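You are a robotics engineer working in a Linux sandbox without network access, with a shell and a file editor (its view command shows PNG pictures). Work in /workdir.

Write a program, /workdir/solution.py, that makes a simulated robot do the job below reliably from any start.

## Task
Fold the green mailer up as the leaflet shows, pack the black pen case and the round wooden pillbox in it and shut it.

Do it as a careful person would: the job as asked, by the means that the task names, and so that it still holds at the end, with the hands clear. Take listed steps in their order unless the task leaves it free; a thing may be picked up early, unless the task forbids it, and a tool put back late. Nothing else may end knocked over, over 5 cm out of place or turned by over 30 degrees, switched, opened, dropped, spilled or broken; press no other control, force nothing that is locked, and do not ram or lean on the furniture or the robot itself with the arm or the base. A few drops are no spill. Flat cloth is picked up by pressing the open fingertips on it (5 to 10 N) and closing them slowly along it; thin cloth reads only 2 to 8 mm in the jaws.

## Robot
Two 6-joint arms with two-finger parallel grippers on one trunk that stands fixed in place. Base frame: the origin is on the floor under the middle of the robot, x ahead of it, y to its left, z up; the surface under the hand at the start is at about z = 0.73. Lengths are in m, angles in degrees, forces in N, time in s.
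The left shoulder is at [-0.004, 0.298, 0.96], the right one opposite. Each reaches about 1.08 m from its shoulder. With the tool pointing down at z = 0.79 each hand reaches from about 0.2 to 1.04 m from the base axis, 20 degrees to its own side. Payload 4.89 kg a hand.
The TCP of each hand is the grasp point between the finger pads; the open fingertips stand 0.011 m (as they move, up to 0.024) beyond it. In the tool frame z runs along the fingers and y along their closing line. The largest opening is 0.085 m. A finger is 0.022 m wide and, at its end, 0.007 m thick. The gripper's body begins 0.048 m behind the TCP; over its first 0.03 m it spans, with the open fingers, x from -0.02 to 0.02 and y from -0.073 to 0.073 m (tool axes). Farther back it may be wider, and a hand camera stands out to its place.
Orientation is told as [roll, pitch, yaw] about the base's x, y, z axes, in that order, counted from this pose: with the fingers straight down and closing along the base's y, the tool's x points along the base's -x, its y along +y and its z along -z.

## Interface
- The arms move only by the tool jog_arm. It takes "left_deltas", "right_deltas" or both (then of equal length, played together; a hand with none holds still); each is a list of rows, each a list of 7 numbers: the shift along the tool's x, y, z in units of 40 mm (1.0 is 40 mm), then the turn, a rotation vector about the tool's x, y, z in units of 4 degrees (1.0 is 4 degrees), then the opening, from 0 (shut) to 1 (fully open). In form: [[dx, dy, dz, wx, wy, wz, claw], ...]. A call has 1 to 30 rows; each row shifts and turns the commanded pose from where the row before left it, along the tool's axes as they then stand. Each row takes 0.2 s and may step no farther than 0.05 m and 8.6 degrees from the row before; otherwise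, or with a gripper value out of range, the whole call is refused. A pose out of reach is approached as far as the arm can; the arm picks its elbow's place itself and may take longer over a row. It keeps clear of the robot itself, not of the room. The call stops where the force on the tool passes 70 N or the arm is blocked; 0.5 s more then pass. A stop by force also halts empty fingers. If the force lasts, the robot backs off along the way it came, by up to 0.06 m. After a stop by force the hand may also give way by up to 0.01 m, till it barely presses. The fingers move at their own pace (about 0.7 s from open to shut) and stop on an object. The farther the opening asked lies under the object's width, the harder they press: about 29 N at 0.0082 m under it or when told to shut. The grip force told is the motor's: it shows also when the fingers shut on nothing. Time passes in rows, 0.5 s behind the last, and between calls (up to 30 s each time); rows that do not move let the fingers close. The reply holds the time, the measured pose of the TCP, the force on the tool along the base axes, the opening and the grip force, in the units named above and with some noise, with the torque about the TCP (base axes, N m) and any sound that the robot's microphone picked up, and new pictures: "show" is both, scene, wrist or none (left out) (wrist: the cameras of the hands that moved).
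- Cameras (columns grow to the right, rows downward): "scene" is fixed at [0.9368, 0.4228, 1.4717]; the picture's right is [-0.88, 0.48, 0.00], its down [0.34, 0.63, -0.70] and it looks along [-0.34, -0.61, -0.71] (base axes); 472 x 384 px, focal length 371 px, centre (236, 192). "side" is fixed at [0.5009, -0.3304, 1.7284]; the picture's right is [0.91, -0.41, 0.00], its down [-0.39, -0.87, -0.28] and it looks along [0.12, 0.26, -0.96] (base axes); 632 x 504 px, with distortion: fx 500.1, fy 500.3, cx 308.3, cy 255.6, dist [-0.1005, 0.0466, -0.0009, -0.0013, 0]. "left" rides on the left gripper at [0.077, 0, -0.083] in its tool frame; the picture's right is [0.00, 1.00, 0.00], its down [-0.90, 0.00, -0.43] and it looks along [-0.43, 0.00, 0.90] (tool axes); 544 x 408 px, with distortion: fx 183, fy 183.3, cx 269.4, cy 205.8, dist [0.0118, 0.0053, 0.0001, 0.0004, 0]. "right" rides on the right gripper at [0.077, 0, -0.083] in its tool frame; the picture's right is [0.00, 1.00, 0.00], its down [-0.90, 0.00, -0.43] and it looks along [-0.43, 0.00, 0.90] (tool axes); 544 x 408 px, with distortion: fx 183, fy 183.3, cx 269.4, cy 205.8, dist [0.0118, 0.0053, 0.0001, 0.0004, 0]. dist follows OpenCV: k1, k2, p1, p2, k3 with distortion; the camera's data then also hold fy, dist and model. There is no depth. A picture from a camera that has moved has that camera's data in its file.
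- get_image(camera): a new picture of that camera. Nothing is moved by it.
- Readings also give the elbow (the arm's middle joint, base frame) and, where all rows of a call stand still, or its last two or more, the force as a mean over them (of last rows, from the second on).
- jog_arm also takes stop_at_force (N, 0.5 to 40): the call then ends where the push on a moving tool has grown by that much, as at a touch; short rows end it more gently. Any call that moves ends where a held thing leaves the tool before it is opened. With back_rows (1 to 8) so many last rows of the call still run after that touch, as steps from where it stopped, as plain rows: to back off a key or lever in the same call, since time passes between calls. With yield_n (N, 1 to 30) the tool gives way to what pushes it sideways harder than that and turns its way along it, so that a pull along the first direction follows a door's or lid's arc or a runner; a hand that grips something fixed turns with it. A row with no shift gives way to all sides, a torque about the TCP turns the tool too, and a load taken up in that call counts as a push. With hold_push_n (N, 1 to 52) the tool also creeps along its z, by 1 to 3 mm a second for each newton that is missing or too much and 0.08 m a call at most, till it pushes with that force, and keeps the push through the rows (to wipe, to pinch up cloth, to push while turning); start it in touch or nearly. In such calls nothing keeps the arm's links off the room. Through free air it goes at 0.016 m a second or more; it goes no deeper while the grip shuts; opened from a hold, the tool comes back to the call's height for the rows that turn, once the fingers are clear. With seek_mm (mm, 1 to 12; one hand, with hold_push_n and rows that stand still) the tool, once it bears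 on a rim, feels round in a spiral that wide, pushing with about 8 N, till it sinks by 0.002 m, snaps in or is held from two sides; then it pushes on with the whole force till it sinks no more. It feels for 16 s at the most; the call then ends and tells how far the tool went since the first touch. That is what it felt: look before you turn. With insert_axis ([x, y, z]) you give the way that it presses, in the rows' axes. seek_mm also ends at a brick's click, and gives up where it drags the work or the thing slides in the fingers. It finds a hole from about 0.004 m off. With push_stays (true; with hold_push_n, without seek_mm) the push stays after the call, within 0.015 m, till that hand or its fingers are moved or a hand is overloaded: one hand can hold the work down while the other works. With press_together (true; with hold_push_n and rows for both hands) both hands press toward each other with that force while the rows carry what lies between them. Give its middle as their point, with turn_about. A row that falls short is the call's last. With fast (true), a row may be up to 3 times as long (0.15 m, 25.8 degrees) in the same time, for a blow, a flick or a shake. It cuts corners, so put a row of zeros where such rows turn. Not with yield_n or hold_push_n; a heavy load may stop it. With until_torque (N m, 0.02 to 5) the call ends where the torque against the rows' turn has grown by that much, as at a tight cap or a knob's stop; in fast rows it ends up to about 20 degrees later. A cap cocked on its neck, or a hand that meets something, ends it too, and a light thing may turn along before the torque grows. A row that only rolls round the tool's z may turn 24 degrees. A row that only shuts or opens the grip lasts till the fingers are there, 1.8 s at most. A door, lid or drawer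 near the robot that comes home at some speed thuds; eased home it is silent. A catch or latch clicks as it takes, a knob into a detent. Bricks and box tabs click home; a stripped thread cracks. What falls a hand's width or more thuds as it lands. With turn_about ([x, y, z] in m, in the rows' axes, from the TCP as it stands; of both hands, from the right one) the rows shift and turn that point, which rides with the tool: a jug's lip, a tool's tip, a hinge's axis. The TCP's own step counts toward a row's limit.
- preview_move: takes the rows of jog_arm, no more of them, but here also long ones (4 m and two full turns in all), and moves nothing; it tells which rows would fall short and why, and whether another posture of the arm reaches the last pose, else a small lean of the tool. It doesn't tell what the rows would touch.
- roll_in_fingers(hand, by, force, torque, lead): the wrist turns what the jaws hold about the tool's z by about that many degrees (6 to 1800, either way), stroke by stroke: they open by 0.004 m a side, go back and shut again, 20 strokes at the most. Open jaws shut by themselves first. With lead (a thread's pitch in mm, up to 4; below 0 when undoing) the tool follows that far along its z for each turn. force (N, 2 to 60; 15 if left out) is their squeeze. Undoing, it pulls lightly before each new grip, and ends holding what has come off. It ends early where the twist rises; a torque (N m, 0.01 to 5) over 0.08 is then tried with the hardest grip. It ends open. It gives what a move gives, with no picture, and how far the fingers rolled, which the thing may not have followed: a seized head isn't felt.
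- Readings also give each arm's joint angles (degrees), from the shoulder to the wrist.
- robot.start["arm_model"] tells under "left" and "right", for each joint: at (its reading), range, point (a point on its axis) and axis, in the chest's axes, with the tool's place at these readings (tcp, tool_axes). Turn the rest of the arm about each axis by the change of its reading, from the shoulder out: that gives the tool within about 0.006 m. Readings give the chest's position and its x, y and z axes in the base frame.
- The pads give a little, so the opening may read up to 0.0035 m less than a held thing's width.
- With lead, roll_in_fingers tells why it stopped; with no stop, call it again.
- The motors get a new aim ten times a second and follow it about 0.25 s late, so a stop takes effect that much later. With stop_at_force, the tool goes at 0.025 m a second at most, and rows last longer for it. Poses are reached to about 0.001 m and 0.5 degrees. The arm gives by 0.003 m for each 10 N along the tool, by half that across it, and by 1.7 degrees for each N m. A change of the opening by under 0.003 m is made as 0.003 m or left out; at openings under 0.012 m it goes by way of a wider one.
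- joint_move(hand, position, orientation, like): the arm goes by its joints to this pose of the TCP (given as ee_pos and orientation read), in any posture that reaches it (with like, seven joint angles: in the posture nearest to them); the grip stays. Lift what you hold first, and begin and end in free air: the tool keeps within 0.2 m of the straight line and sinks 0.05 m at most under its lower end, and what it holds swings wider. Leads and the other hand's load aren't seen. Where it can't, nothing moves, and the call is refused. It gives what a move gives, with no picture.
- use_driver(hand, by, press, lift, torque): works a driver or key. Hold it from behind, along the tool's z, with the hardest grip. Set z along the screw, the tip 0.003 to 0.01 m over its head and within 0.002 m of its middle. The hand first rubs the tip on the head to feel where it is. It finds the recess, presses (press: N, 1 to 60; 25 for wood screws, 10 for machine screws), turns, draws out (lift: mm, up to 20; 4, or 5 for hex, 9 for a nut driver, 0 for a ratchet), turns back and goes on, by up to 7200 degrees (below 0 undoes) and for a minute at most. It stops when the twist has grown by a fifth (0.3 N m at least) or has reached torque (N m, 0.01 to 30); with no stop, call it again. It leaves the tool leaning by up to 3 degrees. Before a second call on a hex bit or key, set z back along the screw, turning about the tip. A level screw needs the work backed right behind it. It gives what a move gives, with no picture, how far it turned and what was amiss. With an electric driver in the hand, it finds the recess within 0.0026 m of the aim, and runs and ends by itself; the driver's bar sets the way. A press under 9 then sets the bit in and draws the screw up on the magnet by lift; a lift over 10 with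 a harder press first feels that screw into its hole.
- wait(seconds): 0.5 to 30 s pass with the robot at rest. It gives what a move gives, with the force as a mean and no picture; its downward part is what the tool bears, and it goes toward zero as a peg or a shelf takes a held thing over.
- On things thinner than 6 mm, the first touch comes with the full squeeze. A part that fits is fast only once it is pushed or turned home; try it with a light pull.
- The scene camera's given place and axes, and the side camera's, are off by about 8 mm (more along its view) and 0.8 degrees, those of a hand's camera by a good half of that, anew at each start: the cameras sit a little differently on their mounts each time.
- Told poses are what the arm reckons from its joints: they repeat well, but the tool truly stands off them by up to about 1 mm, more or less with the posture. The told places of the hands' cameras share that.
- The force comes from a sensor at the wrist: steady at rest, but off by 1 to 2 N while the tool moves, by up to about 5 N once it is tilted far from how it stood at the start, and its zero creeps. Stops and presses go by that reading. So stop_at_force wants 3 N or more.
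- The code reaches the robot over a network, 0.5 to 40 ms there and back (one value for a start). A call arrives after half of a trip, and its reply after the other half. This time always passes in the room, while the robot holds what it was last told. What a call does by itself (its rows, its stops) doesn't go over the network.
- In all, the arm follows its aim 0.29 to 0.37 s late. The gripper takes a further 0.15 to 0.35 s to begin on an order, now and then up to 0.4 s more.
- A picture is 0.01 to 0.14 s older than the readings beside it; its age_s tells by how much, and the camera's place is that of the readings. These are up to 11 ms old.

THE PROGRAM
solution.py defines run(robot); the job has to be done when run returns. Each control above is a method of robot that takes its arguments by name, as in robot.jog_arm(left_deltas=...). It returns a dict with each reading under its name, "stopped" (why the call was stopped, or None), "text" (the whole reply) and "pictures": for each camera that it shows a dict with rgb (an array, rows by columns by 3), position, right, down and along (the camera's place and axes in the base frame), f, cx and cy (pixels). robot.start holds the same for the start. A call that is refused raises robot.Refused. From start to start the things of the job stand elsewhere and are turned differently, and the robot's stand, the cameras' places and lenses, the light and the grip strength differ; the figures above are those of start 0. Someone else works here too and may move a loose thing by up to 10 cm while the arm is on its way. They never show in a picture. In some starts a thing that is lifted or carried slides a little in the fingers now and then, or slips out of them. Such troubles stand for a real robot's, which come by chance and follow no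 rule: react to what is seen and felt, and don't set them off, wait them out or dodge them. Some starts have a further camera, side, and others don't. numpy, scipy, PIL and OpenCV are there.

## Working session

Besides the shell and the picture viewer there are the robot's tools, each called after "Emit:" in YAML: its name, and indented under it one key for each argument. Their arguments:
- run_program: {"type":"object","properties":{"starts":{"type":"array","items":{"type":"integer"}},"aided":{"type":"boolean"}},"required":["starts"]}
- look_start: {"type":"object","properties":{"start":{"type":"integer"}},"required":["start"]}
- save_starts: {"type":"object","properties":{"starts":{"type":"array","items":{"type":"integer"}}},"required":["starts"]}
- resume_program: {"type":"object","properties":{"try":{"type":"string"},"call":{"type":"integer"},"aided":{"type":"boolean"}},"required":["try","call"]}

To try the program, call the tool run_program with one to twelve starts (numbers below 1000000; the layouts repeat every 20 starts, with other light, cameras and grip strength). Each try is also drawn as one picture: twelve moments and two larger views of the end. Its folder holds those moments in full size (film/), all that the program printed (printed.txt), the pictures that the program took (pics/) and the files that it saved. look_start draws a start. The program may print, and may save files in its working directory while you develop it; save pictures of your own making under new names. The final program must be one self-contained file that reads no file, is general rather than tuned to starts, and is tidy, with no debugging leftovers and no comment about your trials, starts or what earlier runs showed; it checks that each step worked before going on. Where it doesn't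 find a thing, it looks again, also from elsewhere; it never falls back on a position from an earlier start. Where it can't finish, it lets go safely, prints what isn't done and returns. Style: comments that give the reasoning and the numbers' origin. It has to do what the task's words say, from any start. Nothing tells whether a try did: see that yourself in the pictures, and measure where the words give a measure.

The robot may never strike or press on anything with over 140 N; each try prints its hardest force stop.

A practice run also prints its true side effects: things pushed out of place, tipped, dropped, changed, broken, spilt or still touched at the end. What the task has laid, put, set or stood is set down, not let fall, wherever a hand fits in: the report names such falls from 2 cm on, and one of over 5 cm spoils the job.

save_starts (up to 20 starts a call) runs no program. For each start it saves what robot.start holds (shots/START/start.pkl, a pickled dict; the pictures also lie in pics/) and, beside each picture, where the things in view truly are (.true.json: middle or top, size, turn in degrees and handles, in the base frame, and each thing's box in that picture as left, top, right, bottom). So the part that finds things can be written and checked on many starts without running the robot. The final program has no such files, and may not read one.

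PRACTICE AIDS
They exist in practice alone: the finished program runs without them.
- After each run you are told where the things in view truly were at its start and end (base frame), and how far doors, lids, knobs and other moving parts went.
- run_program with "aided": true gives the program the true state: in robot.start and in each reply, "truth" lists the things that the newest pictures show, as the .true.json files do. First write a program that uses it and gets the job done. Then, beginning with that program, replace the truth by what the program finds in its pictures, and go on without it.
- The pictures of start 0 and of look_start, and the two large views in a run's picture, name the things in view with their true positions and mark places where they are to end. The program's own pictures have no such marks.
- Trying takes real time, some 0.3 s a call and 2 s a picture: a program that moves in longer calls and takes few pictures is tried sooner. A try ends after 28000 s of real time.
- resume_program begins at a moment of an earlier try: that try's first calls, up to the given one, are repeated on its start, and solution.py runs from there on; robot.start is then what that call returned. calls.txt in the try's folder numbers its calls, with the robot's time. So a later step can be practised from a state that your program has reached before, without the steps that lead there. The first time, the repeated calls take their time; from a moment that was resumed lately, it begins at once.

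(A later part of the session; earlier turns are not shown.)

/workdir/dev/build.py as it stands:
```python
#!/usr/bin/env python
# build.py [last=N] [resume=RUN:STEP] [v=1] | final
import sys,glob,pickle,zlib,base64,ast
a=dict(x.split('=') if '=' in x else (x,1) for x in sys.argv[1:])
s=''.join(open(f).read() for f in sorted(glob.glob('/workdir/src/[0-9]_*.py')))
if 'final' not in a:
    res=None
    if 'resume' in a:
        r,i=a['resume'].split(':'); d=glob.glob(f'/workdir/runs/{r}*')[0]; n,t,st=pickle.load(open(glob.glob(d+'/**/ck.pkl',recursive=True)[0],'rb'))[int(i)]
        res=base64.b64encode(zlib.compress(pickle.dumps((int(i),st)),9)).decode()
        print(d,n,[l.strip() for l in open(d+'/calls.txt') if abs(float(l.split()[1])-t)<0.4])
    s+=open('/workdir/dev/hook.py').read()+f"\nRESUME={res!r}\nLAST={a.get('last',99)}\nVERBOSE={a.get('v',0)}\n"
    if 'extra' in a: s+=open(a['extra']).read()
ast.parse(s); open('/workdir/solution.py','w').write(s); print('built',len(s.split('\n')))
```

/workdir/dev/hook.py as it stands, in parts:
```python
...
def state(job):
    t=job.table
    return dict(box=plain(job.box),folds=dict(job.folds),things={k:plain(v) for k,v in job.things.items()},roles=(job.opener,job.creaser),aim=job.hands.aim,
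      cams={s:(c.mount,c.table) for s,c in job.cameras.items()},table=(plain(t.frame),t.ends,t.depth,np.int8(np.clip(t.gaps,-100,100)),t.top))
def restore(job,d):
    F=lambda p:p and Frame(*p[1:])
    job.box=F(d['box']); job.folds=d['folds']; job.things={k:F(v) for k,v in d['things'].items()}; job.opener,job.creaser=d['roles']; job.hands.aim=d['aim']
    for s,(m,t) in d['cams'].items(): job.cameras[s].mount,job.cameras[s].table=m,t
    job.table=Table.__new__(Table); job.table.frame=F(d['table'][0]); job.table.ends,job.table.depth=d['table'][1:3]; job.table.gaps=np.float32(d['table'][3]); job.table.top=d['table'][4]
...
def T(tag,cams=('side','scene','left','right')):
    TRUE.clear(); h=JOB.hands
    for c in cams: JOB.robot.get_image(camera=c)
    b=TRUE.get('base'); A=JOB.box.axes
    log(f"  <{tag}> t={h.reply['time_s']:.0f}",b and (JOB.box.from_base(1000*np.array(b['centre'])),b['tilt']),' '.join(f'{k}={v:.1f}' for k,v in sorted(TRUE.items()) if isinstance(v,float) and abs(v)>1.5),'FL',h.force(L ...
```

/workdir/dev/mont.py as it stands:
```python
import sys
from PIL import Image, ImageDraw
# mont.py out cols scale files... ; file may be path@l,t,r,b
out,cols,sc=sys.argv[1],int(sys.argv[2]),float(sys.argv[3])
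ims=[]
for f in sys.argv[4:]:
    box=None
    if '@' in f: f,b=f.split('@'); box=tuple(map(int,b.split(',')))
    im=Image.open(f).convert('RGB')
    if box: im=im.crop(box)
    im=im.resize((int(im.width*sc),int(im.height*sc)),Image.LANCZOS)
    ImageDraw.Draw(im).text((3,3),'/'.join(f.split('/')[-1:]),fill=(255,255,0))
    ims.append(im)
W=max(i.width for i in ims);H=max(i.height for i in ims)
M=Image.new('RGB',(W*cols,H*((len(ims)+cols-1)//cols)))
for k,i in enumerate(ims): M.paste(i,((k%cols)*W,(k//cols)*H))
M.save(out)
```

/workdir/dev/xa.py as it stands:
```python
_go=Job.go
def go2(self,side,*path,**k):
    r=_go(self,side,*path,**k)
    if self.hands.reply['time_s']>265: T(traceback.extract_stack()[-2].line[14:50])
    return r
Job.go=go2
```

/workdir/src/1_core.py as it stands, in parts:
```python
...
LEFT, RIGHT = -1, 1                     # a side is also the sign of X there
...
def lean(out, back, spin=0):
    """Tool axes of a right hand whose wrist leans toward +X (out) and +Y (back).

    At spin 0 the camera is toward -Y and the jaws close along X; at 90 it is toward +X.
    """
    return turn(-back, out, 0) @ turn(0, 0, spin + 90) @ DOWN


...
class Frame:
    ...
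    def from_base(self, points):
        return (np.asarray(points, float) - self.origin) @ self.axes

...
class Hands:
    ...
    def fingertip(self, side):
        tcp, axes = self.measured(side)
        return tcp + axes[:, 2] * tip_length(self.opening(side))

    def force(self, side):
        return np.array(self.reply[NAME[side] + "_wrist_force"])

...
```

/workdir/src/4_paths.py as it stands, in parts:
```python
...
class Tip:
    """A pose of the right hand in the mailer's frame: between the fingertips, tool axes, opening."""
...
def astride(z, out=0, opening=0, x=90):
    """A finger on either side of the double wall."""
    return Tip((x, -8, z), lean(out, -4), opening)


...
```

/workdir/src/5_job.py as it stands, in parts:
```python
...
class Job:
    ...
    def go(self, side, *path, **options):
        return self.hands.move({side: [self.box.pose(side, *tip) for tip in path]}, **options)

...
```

View /workdir/runs/036_start21/film.png

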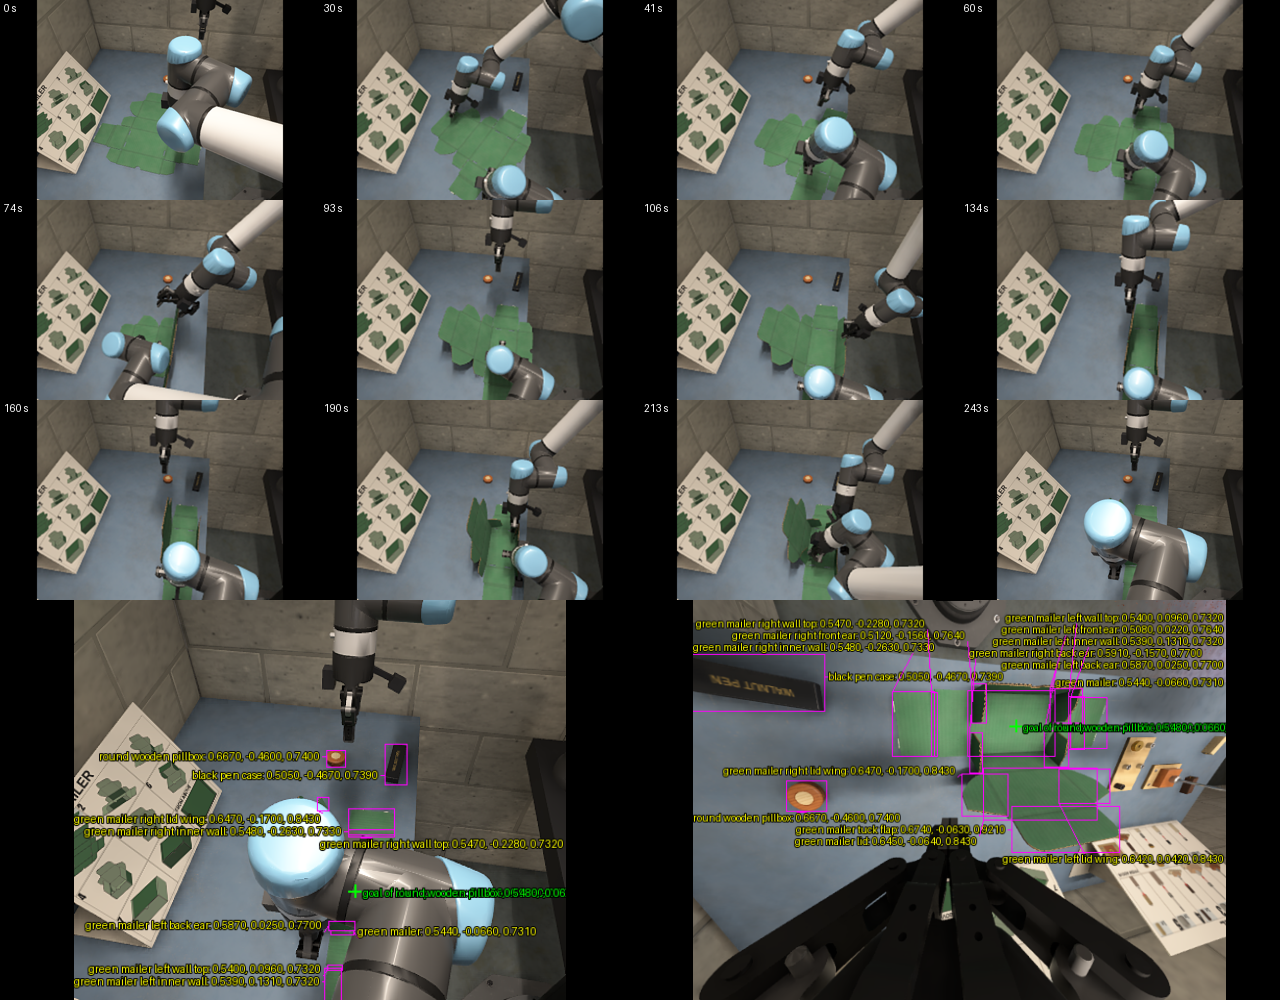

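```bash
cd /workdir; sed -i "s/; job.hands.aim=d\['aim'\]//; s/,aim=job.hands.aim,/,/" dev/hook.py; grep -n aim dev/hook.py; python dev/build.py resume=035:6 last=6 v=1 extra=dev/xa.py
```

```text
/workdir/runs/035_start21 112 ['110 235.9 s wait', '111 235.9 s get_image', '112 235.9 s get_image']
built 1379
```

Emit:
resume_program:
  try: "035_start21"
  call: 112
  aided: true

```text
start 21: the program ran to its end; ended at 291 s after 58 calls; force stops 0; side effects: none; picture: runs/037_start21/film.png
truly, at the start (base frame, m): green mailer middle [0.697, -0.062, 0.731], turned 176.0 degrees; black pen case middle [0.505, -0.467, 0.739], turned -96.0 degrees; green mailer inside top [0.697, -0.066, 0.733], turned 176.0 degrees; round wooden pillbox middle [0.667, -0.46, 0.74], turned -74.0 degrees; green mailer right outer wall middle [0.572, -0.053, 0.731], turned to -0.0 degrees (shut 90.0, open 0.0); green mailer right wall top middle [0.536, -0.051, 0.731], turned to 0.0 degrees (shut 90.0, open 0.0); green mailer right front ear middle [0.589, 0.033, 0.731], turned to -0.0 degrees (shut 90.0, open 0.0); green mailer right inner wall middle [0.501, -0.048, 0.731], turned to 0.0 degrees (shut 90.0, open 0.0); green mailer right back ear middle [0.576, -0.141, 0.731], turned to 0.0 degrees (shut 90.0, open 0.0); green mailer front wall middle [0.704, 0.026, 0.731], turned to 0.0 degrees (shut 90.0, open 0.0); green mailer back wall middle [0.691, -0.151, 0.731], turned to -0.0 degrees (shut 90.0, open 0.0); green mailer right lid wing middle [0.579, -0.231, 0.731], turned to 0.0 degrees (shut 90.0, open 0.0); green mailer lid middle [0.685, -0.238, 0.731], turned to -0.0 degrees (shut 90.0, open 0.0); green mailer left front ear middle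 [0.819, 0.017, 0.731], turned to -0.0 degrees (shut 90.0, open 0.0); green mailer left outer wall middle [0.823, -0.071, 0.731], turned to -0.0 degrees (shut 90.0, open 0.0); green mailer left back ear middle [0.806, -0.158, 0.731], turned to 0.0 degrees (shut 90.0, open 0.0)
truly, at the end (base frame, m): green mailer middle [0.545, -0.067, 0.731], turned -89.0 degrees; black pen case middle [0.505, -0.467, 0.739], turned -96.0 degrees; green mailer inside top [0.549, -0.067, 0.733], turned -89.0 degrees; round wooden pillbox middle [0.667, -0.46, 0.74], turned -74.0 degrees; green mailer left lid wing middle [0.619, 0.041, 0.85], turned to 0.2 degrees (shut 90.0, open 0.0); green mailer right lid wing middle [0.624, -0.171, 0.85], turned to 0.0 degrees (shut 90.0, open 0.0); green mailer tuck flap middle [0.634, -0.065, 0.933], turned to 1.0 degrees (shut 90.0, open 0.0); green mailer left inner wall middle [0.543, 0.052, 0.799], turned to 70.0 degrees (shut 90.0, open 0.0); green mailer left wall top middle [0.542, 0.077, 0.777], turned to 32.8 degrees (shut 90.0, open 0.0); green mailer lid middle [0.621, -0.065, 0.85], turned to 0.6 degrees (shut 90.0, open 0.0); green mailer right back ear middle [0.584, -0.158, 0.766], turned to 85.8 degrees (shut 90.0, open 0.0); green mailer left back ear middle [0.58, 0.024, 0.766], turned to 88.9 degrees (shut 90.0, open 0.0); green mailer left outer wall middle [0.543, 0.051, 0.753], turned to 40.4 degrees (shut 90.0, open 0.0); green mailer right inner wall middle [0.55, -0.264, 0.733], turned to 0.2 degrees (shut 90.0, open 0.0); green mailer left front ear middle [0.51, 0.022, 0.764], turned to 90.0 degrees (shut 90.0, open 0.0); green mailer right front ear middle [0.514, -0.157, 0.764], turned to 92.5 degrees (shut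 90.0, open 0.0)
truly, parts that move: green mailer right outer wall turns from 90 (shut) to 0 (open) degrees: -0 at the start, -0 to 0.3 on the way, 0.3 at the end; green mailer right wall top turns from 90 (shut) to 0 (open) degrees: 0 at the start, 0 to 1.1 on the way, 1.1 at the end; green mailer right front ear turns from 90 (shut) to 0 (open) degrees: -0 at the start, -0 to 92.6 on the way, 92.5 at the end; green mailer right inner wall turns from 90 (shut) to 0 (open) degrees: 0 at the start, 0 to 0.2 on the way, 0.2 at the end; green mailer right back ear turns from 90 (shut) to 0 (open) degrees: 0 at the start, 0 to 85.8 on the way, 85.8 at the end; green mailer front wall turns from 90 (shut) to 0 (open) degrees: 0 at the start, 0 to 87.2 on the way, 86.8 at the end; green mailer back wall turns from 90 (shut) to 0 (open) degrees: -0 at the start, -0 to 85.5 on the way, 80.5 at the end; green mailer right lid wing turns from 90 (shut) to 0 (open) degrees: 0 at the start, 0 to 0 on the way, 0 at the end
```

```bash
cd /workdir; grep -v '^      #' runs/037*/log.txt | cut -c1-250; ls runs/037*/pics | tr '\n' ' '
```

```text
6 roll in the left wall
  <raising[0].shifted(15, 0, 80), raisi> t=265 (array([0.6, 1.6, 2. ]), 0) B=76.3 F=86.6 beL=89.7 beR=85.8 feL=92.9 feR=92.5 inL=3.0 outL=88.1 topL=3.6 FL [-0.7  0.   0.2] FR [-1.9  0.2  9. ] o=62.0,2.8
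  <*rolling, step=12)> t=270 (array([0.6, 1.6, 1. ]), 0) B=77.0 F=86.5 beL=89.1 beR=85.8 feL=93.0 feR=92.5 inL=93.2 outL=88.6 topL=54.5 FL [ 1.3 -0.4  3.5] FR [-1.1 -0.3  9.4] o=31.6,2.8
  <astride(20, -4, 40, 84), astride(13,> t=273 (array([0.6, 0.6, 2. ]), 0) B=78.2 F=86.6 beL=90.0 beR=85.8 feL=89.8 feR=92.5 inL=122.8 outL=90.4 topL=56.6 FL [-0.7 -0.4 -2. ] FR [ 0.1 -1.  11.1] o=9.2,2.8
  <astride(-1), step=3)> t=275 (array([0.6, 0.6, 1. ]), 0) B=79.5 F=86.6 beL=90.1 beR=85.8 feL=89.9 feR=92.5 inL=122.1 outL=90.4 topL=57.3 FL [-6.7 -9.1 39. ] FR [-1.1  1.6  9. ] o=9.2,2.8
  <astride(9), *[astride(9, 0, 30)] * 3> t=279 (array([-0.4,  0.7,  2. ]), 0) B=80.0 F=86.7 beL=87.6 beR=85.8 feL=90.0 feR=92.5 inL=84.7 outL=35.0 topL=37.0 FL [0.  0.1 0.7] FR [-3.1  1.7  5.9] o=0.0,2.8
  <astride(52), step=3)> t=281 (array([-0.4,  0.7,  1. ]), 0) B=80.3 F=86.5 beL=91.4 beR=85.8 feL=90.0 feR=92.5 inL=86.3 outL=35.4 topL=37.4 FL [ 1.3 -8.7 40.1] FR [-2.4  1.3  7.5] o=0.0,2.8
   >> 282.8 stopped in row 4 (left hand): the held thing left the tool; the commanded pose is now the measured one
  <astride(90), Tip((170, -8, 130), HOM> t=284 (array([0.6, 0.6, 2. ]), 0) B=80.5 F=87.1 beL=88.9 beR=85.8 feL=90.0 feR=92.5 inL=70.0 outL=40.4 topL=32.8 FL [-0.4  0.1  0.4] FR [-3.1 -0.7  6.3] o=0.0,2.8
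  <grip, *[grip.opened(30)] * 3, grip.o> t=288 (array([0.6, 0.6, 1. ]), 0) F=86.8 beR=85.8 feR=92.5 inL=70.0 topL=32.8 FL [0.  0.1 0.3] FR [-0.9 -0.1 -0.2] o=0.0,0.0
  [look] t=291 [546.4 -68.  271.5] q=0.76 err=[-1.  -1.3] -0.5 tilt=0 outL~35 F~87 B~81 | beL=89 beR=86 feL=90 feR=92 inL=70 outL=40 topL=33
  why (array([142.4, 142.4]), array([100., 100.], dtype=float32), array([39.3, 39.3])) routegap None roles 1 1
140_right.json 140_right.png 156_side.json 156_side.png 157_scene.json 157_scene.png 158_left.json 158_left.png 159_right.json 159_right.png 161_side.json 161_side.png 162_scene.json 162_scene.png 163_left.json 163_left.png 164_right.json 164_right.png 166_side.json 166_side.png 167_scene.json 167_scene.png 168_left.json 168_left.png 169_right.json 169_right.png 171_side.json 171_side.png 172_scene.json 172_scene.png 173_left.json 173_left.png 174_right.json 174_right.png 176_side.json 176_side.png 177_scene.json 177_scene.png 178_left.json 178_left.png 179_right.json 179_right.png 181_side.json 181_side.png 182_scene.json 182_scene.png 183_left.json 183_left.png 184_right.json 184_right.png 187_side.json 187_side.png 188_scene.json 188_scene.png 189_left.json 189_left.png 190_right.json 190_right.png 193_side.json 193_side.png 194_scene.json 194_scene.png 195_left.json 195_left.png 196_right.json 196_right.png 199_left.json 199_left.png 200_right.json 200_right.png 
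```

```bash
cd /workdir; grep '^      #' runs/037*/log.txt | cut -c1-150 | sed -n 10,16p; sed -n 124,140p runs/037*/calls.txt | tr '\n' ';'
cat > dev/xb.py <<'EOF'
def exp(job):
    side=LEFT; go=lambda *p,**k: job.go(side,*p,**k); h=job.hands
    C=('left','side')
    def A(z,back=-25,w=10.5,y=15,out=0,x=90): return Tip((x,y,z),lean(out,back),w)
    go(astride(20,-4,40,84),astride(13,-10,40,89),*[astride(13,-10,10.5)]*3); T('deep',C)
    go(*(astride(14+i,3*i-10,10.5) for i in range(1,5)),astride(18,0,10.5),astride(18,0,10.5)); T('rot',C)
    go(A(24),A(24)); T('lean')
    for z in (18,15,12,9,6,3):
        go(A(z),A(z),step=3); T(f'z{z} tip={job.box.from_base(h.fingertip(side))}',C)
        if h.clicks>=2 or h.force(side)[2]>40: break
    go(A(20),*[A(20,w=30)]*3,A(90,w=30)); T('free')
_s=Job.steps
def steps3(job):
    _s(job); return [('exp',lambda: exp(job))]
Job.steps=steps3
EOF
python dev/build.py resume=035:6 extra=dev/xb.py
```

```text
      #10 t=257.3 FL [-2.  -0.   0.1] FR [-0.4  0.  10. ] o=0.0,2.8 r=_go(self,side,*path,**k)
      #12 t=262.9 FL [-0.1 -0.2  0.5] FR [-0.8  0.3  8.5] o=0.0,2.8 r=_go(self,side,*path,**k)
      #13 t=265.1 FL [-0.7  0.   0.2] FR [-1.9  0.2  9. ] o=62.0,2.8 r=_go(self,side,*path,**k)
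      #18 t=269.8 FL [ 1.3 -0.4  3.5] FR [-1.1 -0.3  9.4] o=31.6,2.8 r=_go(self,side,*path,**k)
      #23 t=272.9 FL [-0.7 -0.4 -2. ] FR [ 0.1 -1.  11.1] o=9.2,2.8 r=_go(self,side,*path,**k)
      #28 t=274.9 FL [-6.7 -9.1 39. ] FR [-1.1  1.6  9. ] o=9.2,2.8 r=_go(self,side,*path,**k)
      #33 t=279.1 FL [0.  0.1 0.7] FR [-3.1  1.7  5.9] o=0.0,2.8 r=_go(self,side,*path,**k)
124 262.9 s jog_arm;125 265.1 s jog_arm;126 265.1 s get_image;127 265.1 s get_image;128 265.2 s get_image;129 265.2 s get_image;130 269.8 s jog_arm;131 269.8 s get_image;132 269.8 s get_image;133 269.8 s get_image;134 269.9 s get_image;135 272.9 s jog_arm;136 272.9 s get_image;137 272.9 s get_image;138 272.9 s get_image;139 272.9 s get_image;140 274.9 s jog_arm;/workdir/runs/035_start21 112 ['110 235.9 s wait', '111 235.9 s get_image', '112 235.9 s get_image']
built 1388
```

Emit:
resume_program:
  try: "037_start21"
  call: 130
  aided: true

```text
start 21: the program ran to its end; ended at 288 s after 36 calls; force stops 0; side effects: order box front is still touched; picture: runs/038_start21/film.png
truly, at the start (base frame, m): green mailer middle [0.697, -0.062, 0.731], turned 176.0 degrees; black pen case middle [0.505, -0.467, 0.739], turned -96.0 degrees; green mailer inside top [0.697, -0.066, 0.733], turned 176.0 degrees; round wooden pillbox middle [0.667, -0.46, 0.74], turned -74.0 degrees; green mailer right outer wall middle [0.572, -0.053, 0.731], turned to -0.0 degrees (shut 90.0, open 0.0); green mailer right wall top middle [0.536, -0.051, 0.731], turned to 0.0 degrees (shut 90.0, open 0.0); green mailer right front ear middle [0.589, 0.033, 0.731], turned to -0.0 degrees (shut 90.0, open 0.0); green mailer right inner wall middle [0.501, -0.048, 0.731], turned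 to 0.0 degrees (shut 90.0, open 0.0); green mailer right back ear middle [0.576, -0.141, 0.731], turned to 0.0 degrees (shut 90.0, open 0.0); green mailer front wall middle [0.704, 0.026, 0.731], turned to 0.0 degrees (shut 90.0, open 0.0); green mailer back wall middle [0.691, -0.151, 0.731], turned to -0.0 degrees (shut 90.0, open 0.0); green mailer right lid wing middle [0.579, -0.231, 0.731], turned to 0.0 degrees (shut 90.0, open 0.0); green mailer lid middle [0.685, -0.238, 0.731], turned to -0.0 degrees (shut 90.0, open 0.0); green mailer left front ear middle [0.819, 0.017, 0.731], turned to -0.0 degrees (shut 90.0, open 0.0); green mailer left outer wall middle [0.823, -0.071, 0.731], turned to -0.0 degrees (shut 90.0, open 0.0); green mailer left back ear middle [0.806, -0.158, 0.731], turned to 0.0 degrees (shut 90.0, open 0.0)
truly, at the end (base frame, m): green mailer middle [0.545, -0.067, 0.732], turned -89.0 degrees; black pen case middle [0.505, -0.467, 0.739], turned -96.0 degrees; green mailer inside top [0.549, -0.067, 0.733], turned -89.0 degrees; round wooden pillbox middle [0.667, -0.46, 0.74], turned -74.0 degrees; green mailer left inner wall middle [0.544, 0.038, 0.803], turned to 72.1 degrees (shut 90.0, open 0.0); green mailer right front ear middle [0.514, -0.156, 0.764], turned to 92.5 degrees (shut 90.0, open 0.0); green mailer front wall middle [0.487, -0.068, 0.764], turned to 86.6 degrees (shut 90.0, open 0.0); green mailer left wall top middle [0.543, 0.067, 0.786], turned to 32.4 degrees (shut 90.0, open 0.0); green mailer left lid wing middle [0.618, 0.04, 0.851], turned to 0.2 degrees (shut 90.0, open 0.0); green mailer left back ear middle [0.58, 0.025, 0.766], turned to 87.2 degrees (shut 90.0, open 0.0); green mailer left front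 ear middle [0.511, 0.022, 0.764], turned to 89.8 degrees (shut 90.0, open 0.0); green mailer left outer wall middle [0.543, 0.047, 0.757], turned to 51.7 degrees (shut 90.0, open 0.0); green mailer right back ear middle [0.584, -0.158, 0.766], turned to 85.7 degrees (shut 90.0, open 0.0); green mailer right outer wall middle [0.548, -0.193, 0.732], turned to 0.5 degrees (shut 90.0, open 0.0); green mailer lid middle [0.62, -0.066, 0.85], turned to 0.1 degrees (shut 90.0, open 0.0); green mailer back wall middle [0.607, -0.066, 0.764], turned to 81.3 degrees (shut 90.0, open 0.0)
truly, parts that move: green mailer right outer wall turns from 90 (shut) to 0 (open) degrees: -0 at the start, -0 to 0.5 on the way, 0.5 at the end; green mailer right wall top turns from 90 (shut) to 0 (open) degrees: 0 at the start, 0 to 1.1 on the way, 1.1 at the end; green mailer right front ear turns from 90 (shut) to 0 (open) degrees: -0 at the start, -0 to 92.6 on the way, 92.5 at the end; green mailer right inner wall turns from 90 (shut) to 0 (open) degrees: 0 at the start, 0 to 0.2 on the way, 0.2 at the end; green mailer right back ear turns from 90 (shut) to 0 (open) degrees: 0 at the start, 0 to 85.8 on the way, 85.7 at the end; green mailer front wall turns from 90 (shut) to 0 (open) degrees: 0 at the start, 0 to 87.2 on the way, 86.6 at the end; green mailer back wall turns from 90 (shut) to 0 (open) degrees: -0 at the start, -0 to 85.5 on the way, 81.3 at the end; green mailer right lid wing turns from 90 (shut) to 0 (open) degrees: 0 at the start, 0 to 0 on the way, 0 at the end
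```

```bash
cd /workdir; grep -v '^      #' runs/038*/log.txt | cut -c1-250; ls runs/038*/pics | tr '\n' ' ' | sed 's/[0-9]*_[a-z]*.json//g'
```

```text
  <deep> t=272 (array([0.6, 0.6, 1. ]), 0) B=77.5 F=86.5 beL=90.1 beR=85.8 feL=90.0 feR=92.5 inL=123.5 outL=90.5 topL=53.7 FL [-6.9 -2.5 10.1] FR [-0.4  0.3  9.7] o=17.2,2.8
   >> 273.9 stopped in row 6 (left hand): the held thing left the tool; the commanded pose is now the measured one
  <rot> t=275 (array([-0.4,  0.7,  2. ]), 0) B=79.2 F=86.5 beL=90.0 beR=85.8 feL=90.0 feR=92.5 inL=122.8 outL=90.4 topL=52.4 FL [ 0.7  0.3 -0.6] FR [-1.4 -1.1  1.4] o=12.8,3.2
  <lean> t=278 (array([ 2.9, 13.6,  8. ]), 5) B=80.0 F=86.5 beL=90.0 beR=85.8 feL=89.9 feR=92.5 inL=122.1 outL=90.4 topL=55.7 FL [ 6.9 -9.1 -1.5] FR [-7.5  7.3  1.4] o=12.0,5.2
  <z18 tip=[-88.8  14.5  18.8]> t=280 (array([0.7, 3.6, 2. ]), 0) B=80.6 F=85.7 beL=89.8 beR=85.7 feL=90.0 feR=92.5 inL=119.9 outL=90.3 topL=52.9 FL [ 2.7 -1.9 -0.7] FR [-2.9  1.7  0.6] o=20.4,2.8
   >> 280.5 stopped in row 1 (left hand): the held thing left the tool; the commanded pose is now the measured one
  <z15 tip=[-88.8  14.9  16.2]> t=282 (array([0.6, 2.6, 2. ]), 0) B=80.7 F=86.0 beL=90.0 beR=85.7 feL=90.0 feR=92.5 inL=120.3 outL=90.4 topL=57.4 FL [ 2.3 -1.4  2.2] FR [-3.4  1.6  1.2] o=10.8,3.2
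  <z12 tip=[-89.3  14.6  12.4]> t=283 (array([0.6, 2.6, 2. ]), 0) B=80.9 F=86.0 beL=90.0 beR=85.7 feL=90.0 feR=92.5 inL=120.5 outL=90.4 topL=57.9 FL [ 2.8 -0.7  1. ] FR [-3.7  0.6  1.1] o=10.8,3.2
  <z9 tip=[-88.9  14.7  10.2]> t=284 (array([0.6, 2.6, 2. ]), 0) B=81.0 F=86.0 beL=90.0 beR=85.7 feL=89.9 feR=92.5 inL=120.3 outL=90.4 topL=58.0 FL [ 4.2 -3.8  2.6] FR [-3.7  1.2  1.5] o=10.8,3.2
  <z6 tip=[-88.9  14.6   9.7]> t=285 (array([0.6, 2.6, 2. ]), 0) B=81.1 F=86.0 beL=90.0 beR=85.7 feL=90.0 feR=92.5 inL=119.9 outL=90.4 topL=58.5 FL [ 3.7 -1.7  7.5] FR [-4.1  1.3  1.5] o=10.4,3.2
  <z3 tip=[-89.2  14.5   9.2]> t=286 (array([0.6, 2.6, 2. ]), 0) B=81.3 F=86.0 beL=89.8 beR=85.7 feL=89.8 feR=92.5 inL=117.6 outL=90.3 topL=60.9 FL [ 2.5 -2.8 14.6] FR [-3.9  1.2  1.3] o=10.4,3.2
  <free> t=288 (array([0.6, 0.6, 2. ]), 0) B=81.3 F=86.6 beL=87.2 beR=85.7 feL=89.8 feR=92.5 inL=72.1 outL=51.7 topL=32.4 FL [ 0.6 -1.  -0.5] FR [-1.1  0.3  0.9] o=30.4,3.2
 163_left.png  164_side.png  167_left.png  168_side.png  171_side.png  172_scene.png  173_left.png  174_right.png  176_left.png  177_side.png  180_left.png  181_side.png  183_left.png  184_side.png  186_left.png  187_side.png  189_left.png  190_side.png  192_left.png  193_side.png  195_side.png  196_scene.png  197_left.png  198_right.png 
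```

```bash
cd /workdir; P=runs/038_start21/pics; python dev/mont.py m0.png 2 1.4 $P/192_left.png $P/172_scene.png $P/198_right.png $P/173_left.png
```

```text
(no output)
```

View /workdir/m0.png

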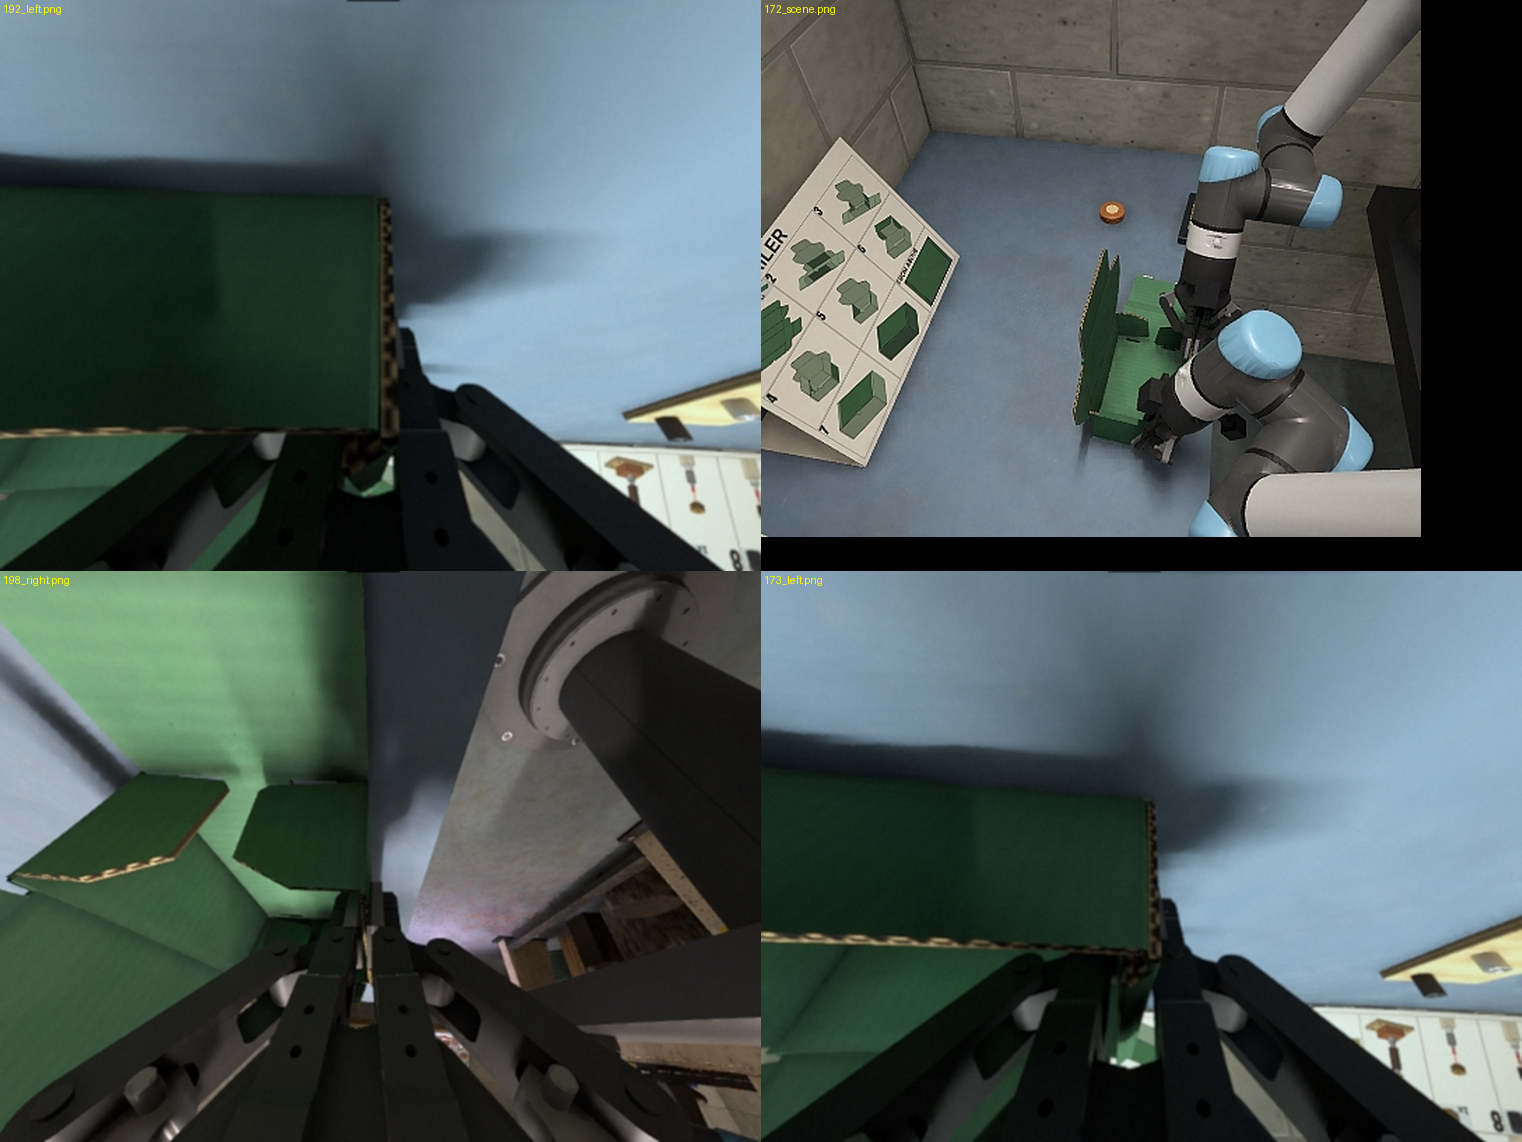

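```bash
cd /workdir; cat > dev/xb.py <<'EOF'
def exp(job):
    side=LEFT; go=lambda *p,**k: job.go(side,*p,**k); h=job.hands
    C=('left',)
    def A(z,out=0,w=0,x=90,back=-32,y=15): return Tip((x,y,z),lean(out,back),w)
    go(A(27,-4,40,84),A(21,-10,40,89)); T('around',C)
    go(*[A(21,-10)]*3); T('deep',C)
    go(*(A(21+i/2,3*i-10) for i in range(1,5)),A(23),A(23)); T('rot',C)
    for z in (19,15,11,7,3):
        go(A(z),A(z),step=3); T(f'z{z} tip={job.box.from_base(h.fingertip(side))}',C)
        if h.clicks>=2 or h.force(side)[2]>40: break
    go(*[A(z,w=20)]*4); T(f'eased tip={job.box.from_base(h.fingertip(side))}',C)
    go(A(25,w=20),*[A(25,w=30)]*3,A(90,w=30)); T('free')
_s=Job.steps
def steps3(job):
    _s(job); return [('exp',lambda: exp(job))]
Job.steps=steps3
EOF
python dev/build.py resume=035:6 extra=dev/xb.py
```

```text
/workdir/runs/035_start21 112 ['110 235.9 s wait', '111 235.9 s get_image', '112 235.9 s get_image']
built 1389
```

Emit:
resume_program:
  try: "037_start21"
  call: 130
  aided: true

```text
start 21: the program ran to its end; ended at 286 s after 23 calls; force stops 0; side effects: order box front is still touched; picture: runs/039_start21/film.png
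truly, at the start (base frame, m): green mailer middle [0.697, -0.062, 0.731], turned 176.0 degrees; black pen case middle [0.505, -0.467, 0.739], turned -96.0 degrees; green mailer inside top [0.697, -0.066, 0.733], turned 176.0 degrees; round wooden pillbox middle [0.667, -0.46, 0.74], turned -74.0 degrees; green mailer right outer wall middle [0.572, -0.053, 0.731], turned to -0.0 degrees (shut 90.0, open 0.0); green mailer right wall top middle [0.536, -0.051, 0.731], turned to 0.0 degrees (shut 90.0, open 0.0); green mailer right front ear middle [0.589, 0.033, 0.731], turned to -0.0 degrees (shut 90.0, open 0.0); green mailer right inner wall middle [0.501, -0.048, 0.731], turned to 0.0 degrees (shut 90.0, open 0.0); green mailer right back ear middle [0.576, -0.141, 0.731], turned to 0.0 degrees (shut 90.0, open 0.0); green mailer front wall middle [0.704, 0.026, 0.731], turned to 0.0 degrees (shut 90.0, open 0.0); green mailer back wall middle [0.691, -0.151, 0.731], turned to -0.0 degrees (shut 90.0, open 0.0); green mailer right lid wing middle [0.579, -0.231, 0.731], turned to 0.0 degrees (shut 90.0, open 0.0); green mailer lid middle [0.685, -0.238, 0.731], turned to -0.0 degrees (shut 90.0, open 0.0); green mailer left front ear middle [0.819, 0.017, 0.731], turned to -0.0 degrees (shut 90.0, open 0.0); green mailer left outer wall middle [0.823, -0.071, 0.731], turned to -0.0 degrees (shut 90.0, open 0.0); green mailer left back ear middle [0.806, -0.158, 0.731], turned to 0.0 degrees (shut 90.0, open 0.0)
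truly, at the end (base frame, m): green mailer middle [0.546, -0.066, 0.732], turned -89.0 degrees; black pen case middle [0.505, -0.467, 0.739], turned -96.0 degrees; green mailer inside top [0.55, -0.066, 0.733], turned -89.0 degrees; round wooden pillbox middle [0.667, -0.46, 0.74], turned -74.0 degrees; green mailer left inner wall middle [0.543, 0.035, 0.802], turned to 72.9 degrees (shut 90.0, open 0.0); green mailer right front ear middle [0.514, -0.156, 0.764], turned to 92.5 degrees (shut 90.0, open 0.0); green mailer left wall top middle [0.543, 0.066, 0.788], turned to 33.8 degrees (shut 90.0, open 0.0); green mailer front wall middle [0.487, -0.068, 0.764], turned to 86.4 degrees (shut 90.0, open 0.0); green mailer left lid wing middle [0.617, 0.042, 0.85], turned to 0.2 degrees (shut 90.0, open 0.0); green mailer left back ear middle [0.58, 0.026, 0.766], turned to 87.5 degrees (shut 90.0, open 0.0); green mailer left front ear middle [0.51, 0.023, 0.764], turned to 89.5 degrees (shut 90.0, open 0.0); green mailer left outer wall middle [0.543, 0.046, 0.758], turned to 53.9 degrees (shut 90.0, open 0.0); green mailer right back ear middle [0.584, -0.157, 0.766], turned to 85.8 degrees (shut 90.0, open 0.0); green mailer right outer wall middle [0.549, -0.192, 0.732], turned to 0.3 degrees (shut 90.0, open 0.0); green mailer lid middle [0.62, -0.064, 0.85], turned to 0.5 degrees (shut 90.0, open 0.0); green mailer back wall middle [0.607, -0.065, 0.764], turned to 81.5 degrees (shut 90.0, open 0.0)
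truly, parts that move: green mailer right outer wall turns from 90 (shut) to 0 (open) degrees: -0 at the start, -0 to 0.3 on the way, 0.3 at the end; green mailer right wall top turns from 90 (shut) to 0 (open) degrees: 0 at the start, 0 to 1.1 on the way, 1.1 at the end; green mailer right front ear turns from 90 (shut) to 0 (open) degrees: -0 at the start, -0 to 92.5 on the way, 92.5 at the end; green mailer right inner wall turns from 90 (shut) to 0 (open) degrees: 0 at the start, 0 to 0 on the way, 0 at the end; green mailer right back ear turns from 90 (shut) to 0 (open) degrees: 0 at the start, 0 to 85.8 on the way, 85.8 at the end; green mailer front wall turns from 90 (shut) to 0 (open) degrees: 0 at the start, 0 to 86.5 on the way, 86.4 at the end; green mailer back wall turns from 90 (shut) to 0 (open) degrees: -0 at the start, -0 to 81.6 on the way, 81.5 at the end; green mailer right lid wing turns from 90 (shut) to 0 (open) degrees: 0 at the start, 0 to 0 on the way, 0 at the end
```

```bash
cd /workdir; grep -v '^      #' runs/039*/log.txt | cut -c1-250; ls runs/039*/pics | tr '\n' ' ' | sed 's/[0-9]*_[a-z]*.json//g'
```

```text
  <around> t=271 (array([0.6, 1.6, 1. ]), 0) B=77.3 F=86.4 beL=89.3 beR=85.8 feL=91.2 feR=92.5 inL=109.5 outL=89.3 topL=49.0 FL [ 7.7 -3.3  8.2] FR [-1.2  0.9  8.8] o=41.6,2.8
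  <deep> t=273 (array([1.6, 1.6, 2. ]), 0) B=78.0 F=86.4 beL=90.0 beR=85.8 feL=89.9 feR=92.5 inL=123.5 outL=90.5 topL=55.8 FL [-6.7 -4.5  7. ] FR [ 3.2 -0.7 11.2] o=15.2,2.8
  <rot> t=275 (array([-0.4,  1.7,  2. ]), 0) B=78.9 F=86.4 beL=90.1 beR=85.8 feL=89.9 feR=92.5 inL=122.6 outL=90.4 topL=56.8 FL [ 2.9 -4.5  0.2] FR [-2.6  0.4  7.9] o=9.2,2.8
  <z19 tip=[-90.1  14.3  22. ]> t=276 (array([-0.4,  1.7,  1. ]), 0) B=79.7 F=86.4 beL=90.1 beR=85.8 feL=89.9 feR=92.5 inL=122.3 outL=90.4 topL=57.1 FL [ 1.1 -5.1  9. ] FR [-2.1  1.   9.2] o=9.2,2.8
  <z15 tip=[-90.1  14.4  21.9]> t=278 (array([-0.4,  1.7,  1. ]), 0) B=80.2 F=86.4 beL=90.0 beR=85.8 feL=89.9 feR=92.5 inL=121.9 outL=90.4 topL=57.5 FL [-0.3 -6.4 17.3] FR [-2.4  1.3  8.5] o=9.2,2.8
  <z11 tip=[-90.1  14.4  21.9]> t=279 (array([-0.4,  1.7,  1. ]), 0) B=80.6 F=86.4 beL=90.0 beR=85.8 feL=89.9 feR=92.5 inL=121.2 outL=90.4 topL=58.3 FL [-1.3 -7.  26.8] FR [-2.3  1.4  8.3] o=9.2,2.8
  <z7 tip=[-90.1  14.6  21.7]> t=280 (array([-0.4,  1.7,  1. ]), 0) B=80.8 F=86.4 beL=90.0 beR=85.8 feL=89.9 feR=92.5 inL=120.3 outL=90.4 topL=59.3 FL [-3.  -8.7 35.4] FR [-2.1  1.9  7.6] o=9.2,2.8
  <z3 tip=[-89.9  14.7  21.5]> t=281 (array([-0.4,  1.7,  1. ]), 0) B=81.0 F=86.4 beL=90.0 beR=85.8 feL=89.9 feR=92.5 inL=119.3 outL=90.4 topL=60.3 FL [ -4.7 -10.4  43.9] FR [-2.6  2.4  7.7] o=9.2,2.8
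  <eased tip=[-89.1  12.8  13.6]> t=284 (array([-0.4,  1.7,  1. ]), 0) B=81.6 F=86.1 beL=89.6 beR=85.8 feL=90.0 feR=92.5 inL=107.9 outL=90.1 topL=65.7 FL [ 1.6 -7.1 27.8] FR [-2.2  1.5  7.8] o=20.0,3.2
  <free> t=286 (array([-0.4,  1.7,  2. ]), 0) B=81.5 F=86.4 beL=87.5 beR=85.8 feL=89.5 feR=92.5 inL=72.9 outL=53.9 topL=33.8 FL [ 1.7 -1.5 -1.1] FR [0.3 0.3 9.6] o=30.0,3.2
 164_left.png  166_left.png  168_left.png  170_left.png  172_left.png  174_left.png  177_left.png  179_left.png  181_left.png  183_side.png  184_scene.png  185_left.png  186_right.png 
```

```bash
cd /workdir; grep -n '' runs/039*/calls.txt | sed -n 128,140p | tr '\n' ';'; cat > dev/xb.py <<'EOF'
def exp(job):
    side=LEFT; go=lambda *p,**k: job.go(side,*p,**k); h=job.hands
    C=('left',)
    def A(z,out=0,w=0,x=90,back=-32,y=15): return Tip((x,y,z),lean(out,back),w)
    go(A(27,-4,40,84),A(21,-10,40,89))
    go(*[A(21,-10)]*3)
    go(*(A(21+i/2,3*i-10) for i in range(1,5)),A(23),A(23)); T('rot',C)
    go(*[A(23,w=13)]*3); T('13',C)
    for z in (14,9,4):
        go(A(z,w=13),A(z,w=13),step=3); T(f'z{z} tip={job.box.from_base(h.fingertip(side))}',C)
    go(*[A(z)]*4); T(f'shut tip={job.box.from_base(h.fingertip(side))}',C)
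    go(A(z-5),A(z-5),step=3); T(f'more tip={job.box.from_base(h.fingertip(side))}',C)
    go(*[A(z-5,w=13)]*4); T(f'eased tip={job.box.from_base(h.fingertip(side))}',C)
    go(A(25,w=13),*[A(25,w=30)]*3,A(90,w=30)); T('free')
_s=Job.steps
def steps3(job):
    _s(job); return [('exp',lambda: exp(job))]
Job.steps=steps3
EOF
python dev/build.py resume=035:6 extra=dev/xb.py
```

```text
128:128 265.2 s get_image;129:129 265.2 s get_image;130:130 269.8 s jog_arm;131:131 271.4 s jog_arm;132:132 271.4 s get_image;133:133 273.2 s jog_arm;134:134 273.2 s get_image;135:135 275.0 s jog_arm;136:136 275.0 s get_image;137:137 276.2 s jog_arm;138:138 276.2 s get_image;139:139 277.5 s jog_arm;140:140 277.5 s get_image;/workdir/runs/035_start21 112 ['110 235.9 s wait', '111 235.9 s get_image', '112 235.9 s get_image']
built 1391
```

Emit:
resume_program:
  try: "037_start21"
  call: 130
  aided: true

```text
start 21: the program ran to its end; ended at 289 s after 23 calls; force stops 0; side effects: order box front is still touched; picture: runs/040_start21/film.png
truly, at the start (base frame, m): green mailer middle [0.697, -0.062, 0.731], turned 176.0 degrees; black pen case middle [0.505, -0.467, 0.739], turned -96.0 degrees; green mailer inside top [0.697, -0.066, 0.733], turned 176.0 degrees; round wooden pillbox middle [0.667, -0.46, 0.74], turned -74.0 degrees; green mailer right outer wall middle [0.572, -0.053, 0.731], turned to -0.0 degrees (shut 90.0, open 0.0); green mailer right wall top middle [0.536, -0.051, 0.731], turned to 0.0 degrees (shut 90.0, open 0.0); green mailer right front ear middle [0.589, 0.033, 0.731], turned to -0.0 degrees (shut 90.0, open 0.0); green mailer right inner wall middle [0.501, -0.048, 0.731], turned to 0.0 degrees (shut 90.0, open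 0.0); green mailer right back ear middle [0.576, -0.141, 0.731], turned to 0.0 degrees (shut 90.0, open 0.0); green mailer front wall middle [0.704, 0.026, 0.731], turned to 0.0 degrees (shut 90.0, open 0.0); green mailer back wall middle [0.691, -0.151, 0.731], turned to -0.0 degrees (shut 90.0, open 0.0); green mailer right lid wing middle [0.579, -0.231, 0.731], turned to 0.0 degrees (shut 90.0, open 0.0); green mailer lid middle [0.685, -0.238, 0.731], turned to -0.0 degrees (shut 90.0, open 0.0); green mailer left front ear middle [0.819, 0.017, 0.731], turned to -0.0 degrees (shut 90.0, open 0.0); green mailer left outer wall middle [0.823, -0.071, 0.731], turned to -0.0 degrees (shut 90.0, open 0.0); green mailer left back ear middle [0.806, -0.158, 0.731], turned to 0.0 degrees (shut 90.0, open 0.0)
truly, at the end (base frame, m): green mailer middle [0.545, -0.066, 0.732], turned -89.0 degrees; black pen case middle [0.505, -0.467, 0.739], turned -96.0 degrees; green mailer inside top [0.549, -0.066, 0.733], turned -89.0 degrees; round wooden pillbox middle [0.667, -0.46, 0.74], turned -74.0 degrees; green mailer left inner wall middle [0.543, 0.038, 0.801], turned to 71.4 degrees (shut 90.0, open 0.0); green mailer right front ear middle [0.514, -0.156, 0.764], turned to 92.5 degrees (shut 90.0, open 0.0); green mailer left wall top middle [0.542, 0.068, 0.786], turned to 35.8 degrees (shut 90.0, open 0.0); green mailer front wall middle [0.487, -0.067, 0.764], turned to 86.7 degrees (shut 90.0, open 0.0); green mailer left lid wing middle [0.616, 0.042, 0.85], turned to 0.2 degrees (shut 90.0, open 0.0); green mailer left back ear middle [0.579, 0.026, 0.766], turned to 87.7 degrees (shut 90.0, open 0.0); green mailer left front ear middle [0.51, 0.023, 0.764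], turned to 89.5 degrees (shut 90.0, open 0.0); green mailer left outer wall middle [0.543, 0.048, 0.757], turned to 51.7 degrees (shut 90.0, open 0.0); green mailer right back ear middle [0.583, -0.157, 0.766], turned to 85.8 degrees (shut 90.0, open 0.0); green mailer right outer wall middle [0.548, -0.192, 0.732], turned to 0.2 degrees (shut 90.0, open 0.0); green mailer lid middle [0.618, -0.064, 0.85], turned to 0.5 degrees (shut 90.0, open 0.0); green mailer back wall middle [0.606, -0.065, 0.764], turned to 81.9 degrees (shut 90.0, open 0.0)
truly, parts that move: green mailer right outer wall turns from 90 (shut) to 0 (open) degrees: -0 at the start, -0 to 0.3 on the way, 0.2 at the end; green mailer right wall top turns from 90 (shut) to 0 (open) degrees: 0 at the start, 0 to 1.1 on the way, 1.1 at the end; green mailer right front ear turns from 90 (shut) to 0 (open) degrees: -0 at the start, -0 to 92.5 on the way, 92.5 at the end; green mailer right inner wall turns from 90 (shut) to 0 (open) degrees: 0 at the start, 0 to 0 on the way, 0 at the end; green mailer right back ear turns from 90 (shut) to 0 (open) degrees: 0 at the start, 0 to 85.8 on the way, 85.8 at the end; green mailer front wall turns from 90 (shut) to 0 (open) degrees: 0 at the start, 0 to 86.7 on the way, 86.7 at the end; green mailer back wall turns from 90 (shut) to 0 (open) degrees: -0 at the start, -0 to 82.3 on the way, 81.9 at the end; green mailer right lid wing turns from 90 (shut) to 0 (open) degrees: 0 at the start, 0 to 0 on the way, 0 at the end
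```

```bash
cd /workdir; grep -v '^      #' runs/040*/log.txt | cut -c1-250
```

```text
  <rot> t=275 (array([-0.4,  1.7,  2. ]), 0) B=78.9 F=86.4 beL=90.0 beR=85.8 feL=89.9 feR=92.5 inL=122.6 outL=90.4 topL=56.8 FL [ 3.8 -3.  -2.5] FR [-0.3 -1.8 12.1] o=9.2,3.2
  <13> t=277 (array([-0.4,  1.7,  1. ]), 0) B=80.0 F=86.4 beL=89.9 beR=85.8 feL=89.9 feR=92.5 inL=121.9 outL=90.3 topL=52.3 FL [ 6.  -3.7  0.4] FR [-3.4  0.1  9.3] o=13.6,3.2
  <z14 tip=[-89.4  15.2  15.8]> t=278 (array([-0.4,  1.7,  1. ]), 0) B=80.4 F=86.4 beL=90.0 beR=85.8 feL=90.0 feR=92.5 inL=122.2 outL=90.4 topL=53.3 FL [ 4.  -1.9  5.7] FR [-3.5  0.2  9.3] o=13.6,3.2
  <z9 tip=[-89.4  14.8  14.7]> t=280 (array([-0.4,  1.7,  1. ]), 0) B=80.7 F=86.4 beL=89.9 beR=85.8 feL=90.0 feR=92.5 inL=120.4 outL=90.3 topL=55.7 FL [ 2.6 -2.9 13.7] FR [-2.9  0.7  9. ] o=13.2,3.2
  <z4 tip=[-89.2  14.8  13.8]> t=281 (array([-0.4,  1.7,  1. ]), 0) B=81.2 F=86.3 beL=89.5 beR=85.8 feL=89.6 feR=92.5 inL=113.9 outL=90.0 topL=62.4 FL [ 1.9 -5.3 23.9] FR [-3.2  1.2  8.7] o=12.8,3.2
  <shut tip=[-90.5  14.7  13.6]> t=283 (array([-0.4,  1.7,  2. ]), 0) B=81.6 F=86.3 beL=89.7 beR=85.8 feL=89.7 feR=92.5 inL=116.1 outL=90.2 topL=63.7 FL [-0.5 -4.  28.1] FR [-2.7  0.3  7.3] o=9.2,2.8
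  <more tip=[-90.3  14.8  13.4]> t=284 (array([-0.4,  1.7,  2. ]), 0) B=81.8 F=86.4 beL=89.7 beR=85.8 feL=89.7 feR=92.5 inL=115.5 outL=90.2 topL=64.4 FL [-1.1 -3.2 28.9] FR [-2.8 -0.5  9.4] o=9.2,2.8
  <eased tip=[-88.8  14.7  12.6]> t=287 (array([-0.4,  0.7,  1. ]), 0) B=82.3 F=86.4 beL=89.9 beR=85.8 feL=89.9 feR=92.5 inL=109.8 outL=90.3 topL=69.1 FL [-0.3 -4.  31.6] FR [-2.5  0.8  8.6] o=12.8,2.8
  <free> t=289 (array([-0.4,  0.7,  2. ]), 0) B=81.9 F=86.7 beL=87.7 beR=85.8 feL=89.5 feR=92.5 inL=71.4 outL=51.7 topL=35.8 FL [ 1.2 -2.  -1.4] FR [-1.4 -0.3  9.2] o=30.0,2.8
```

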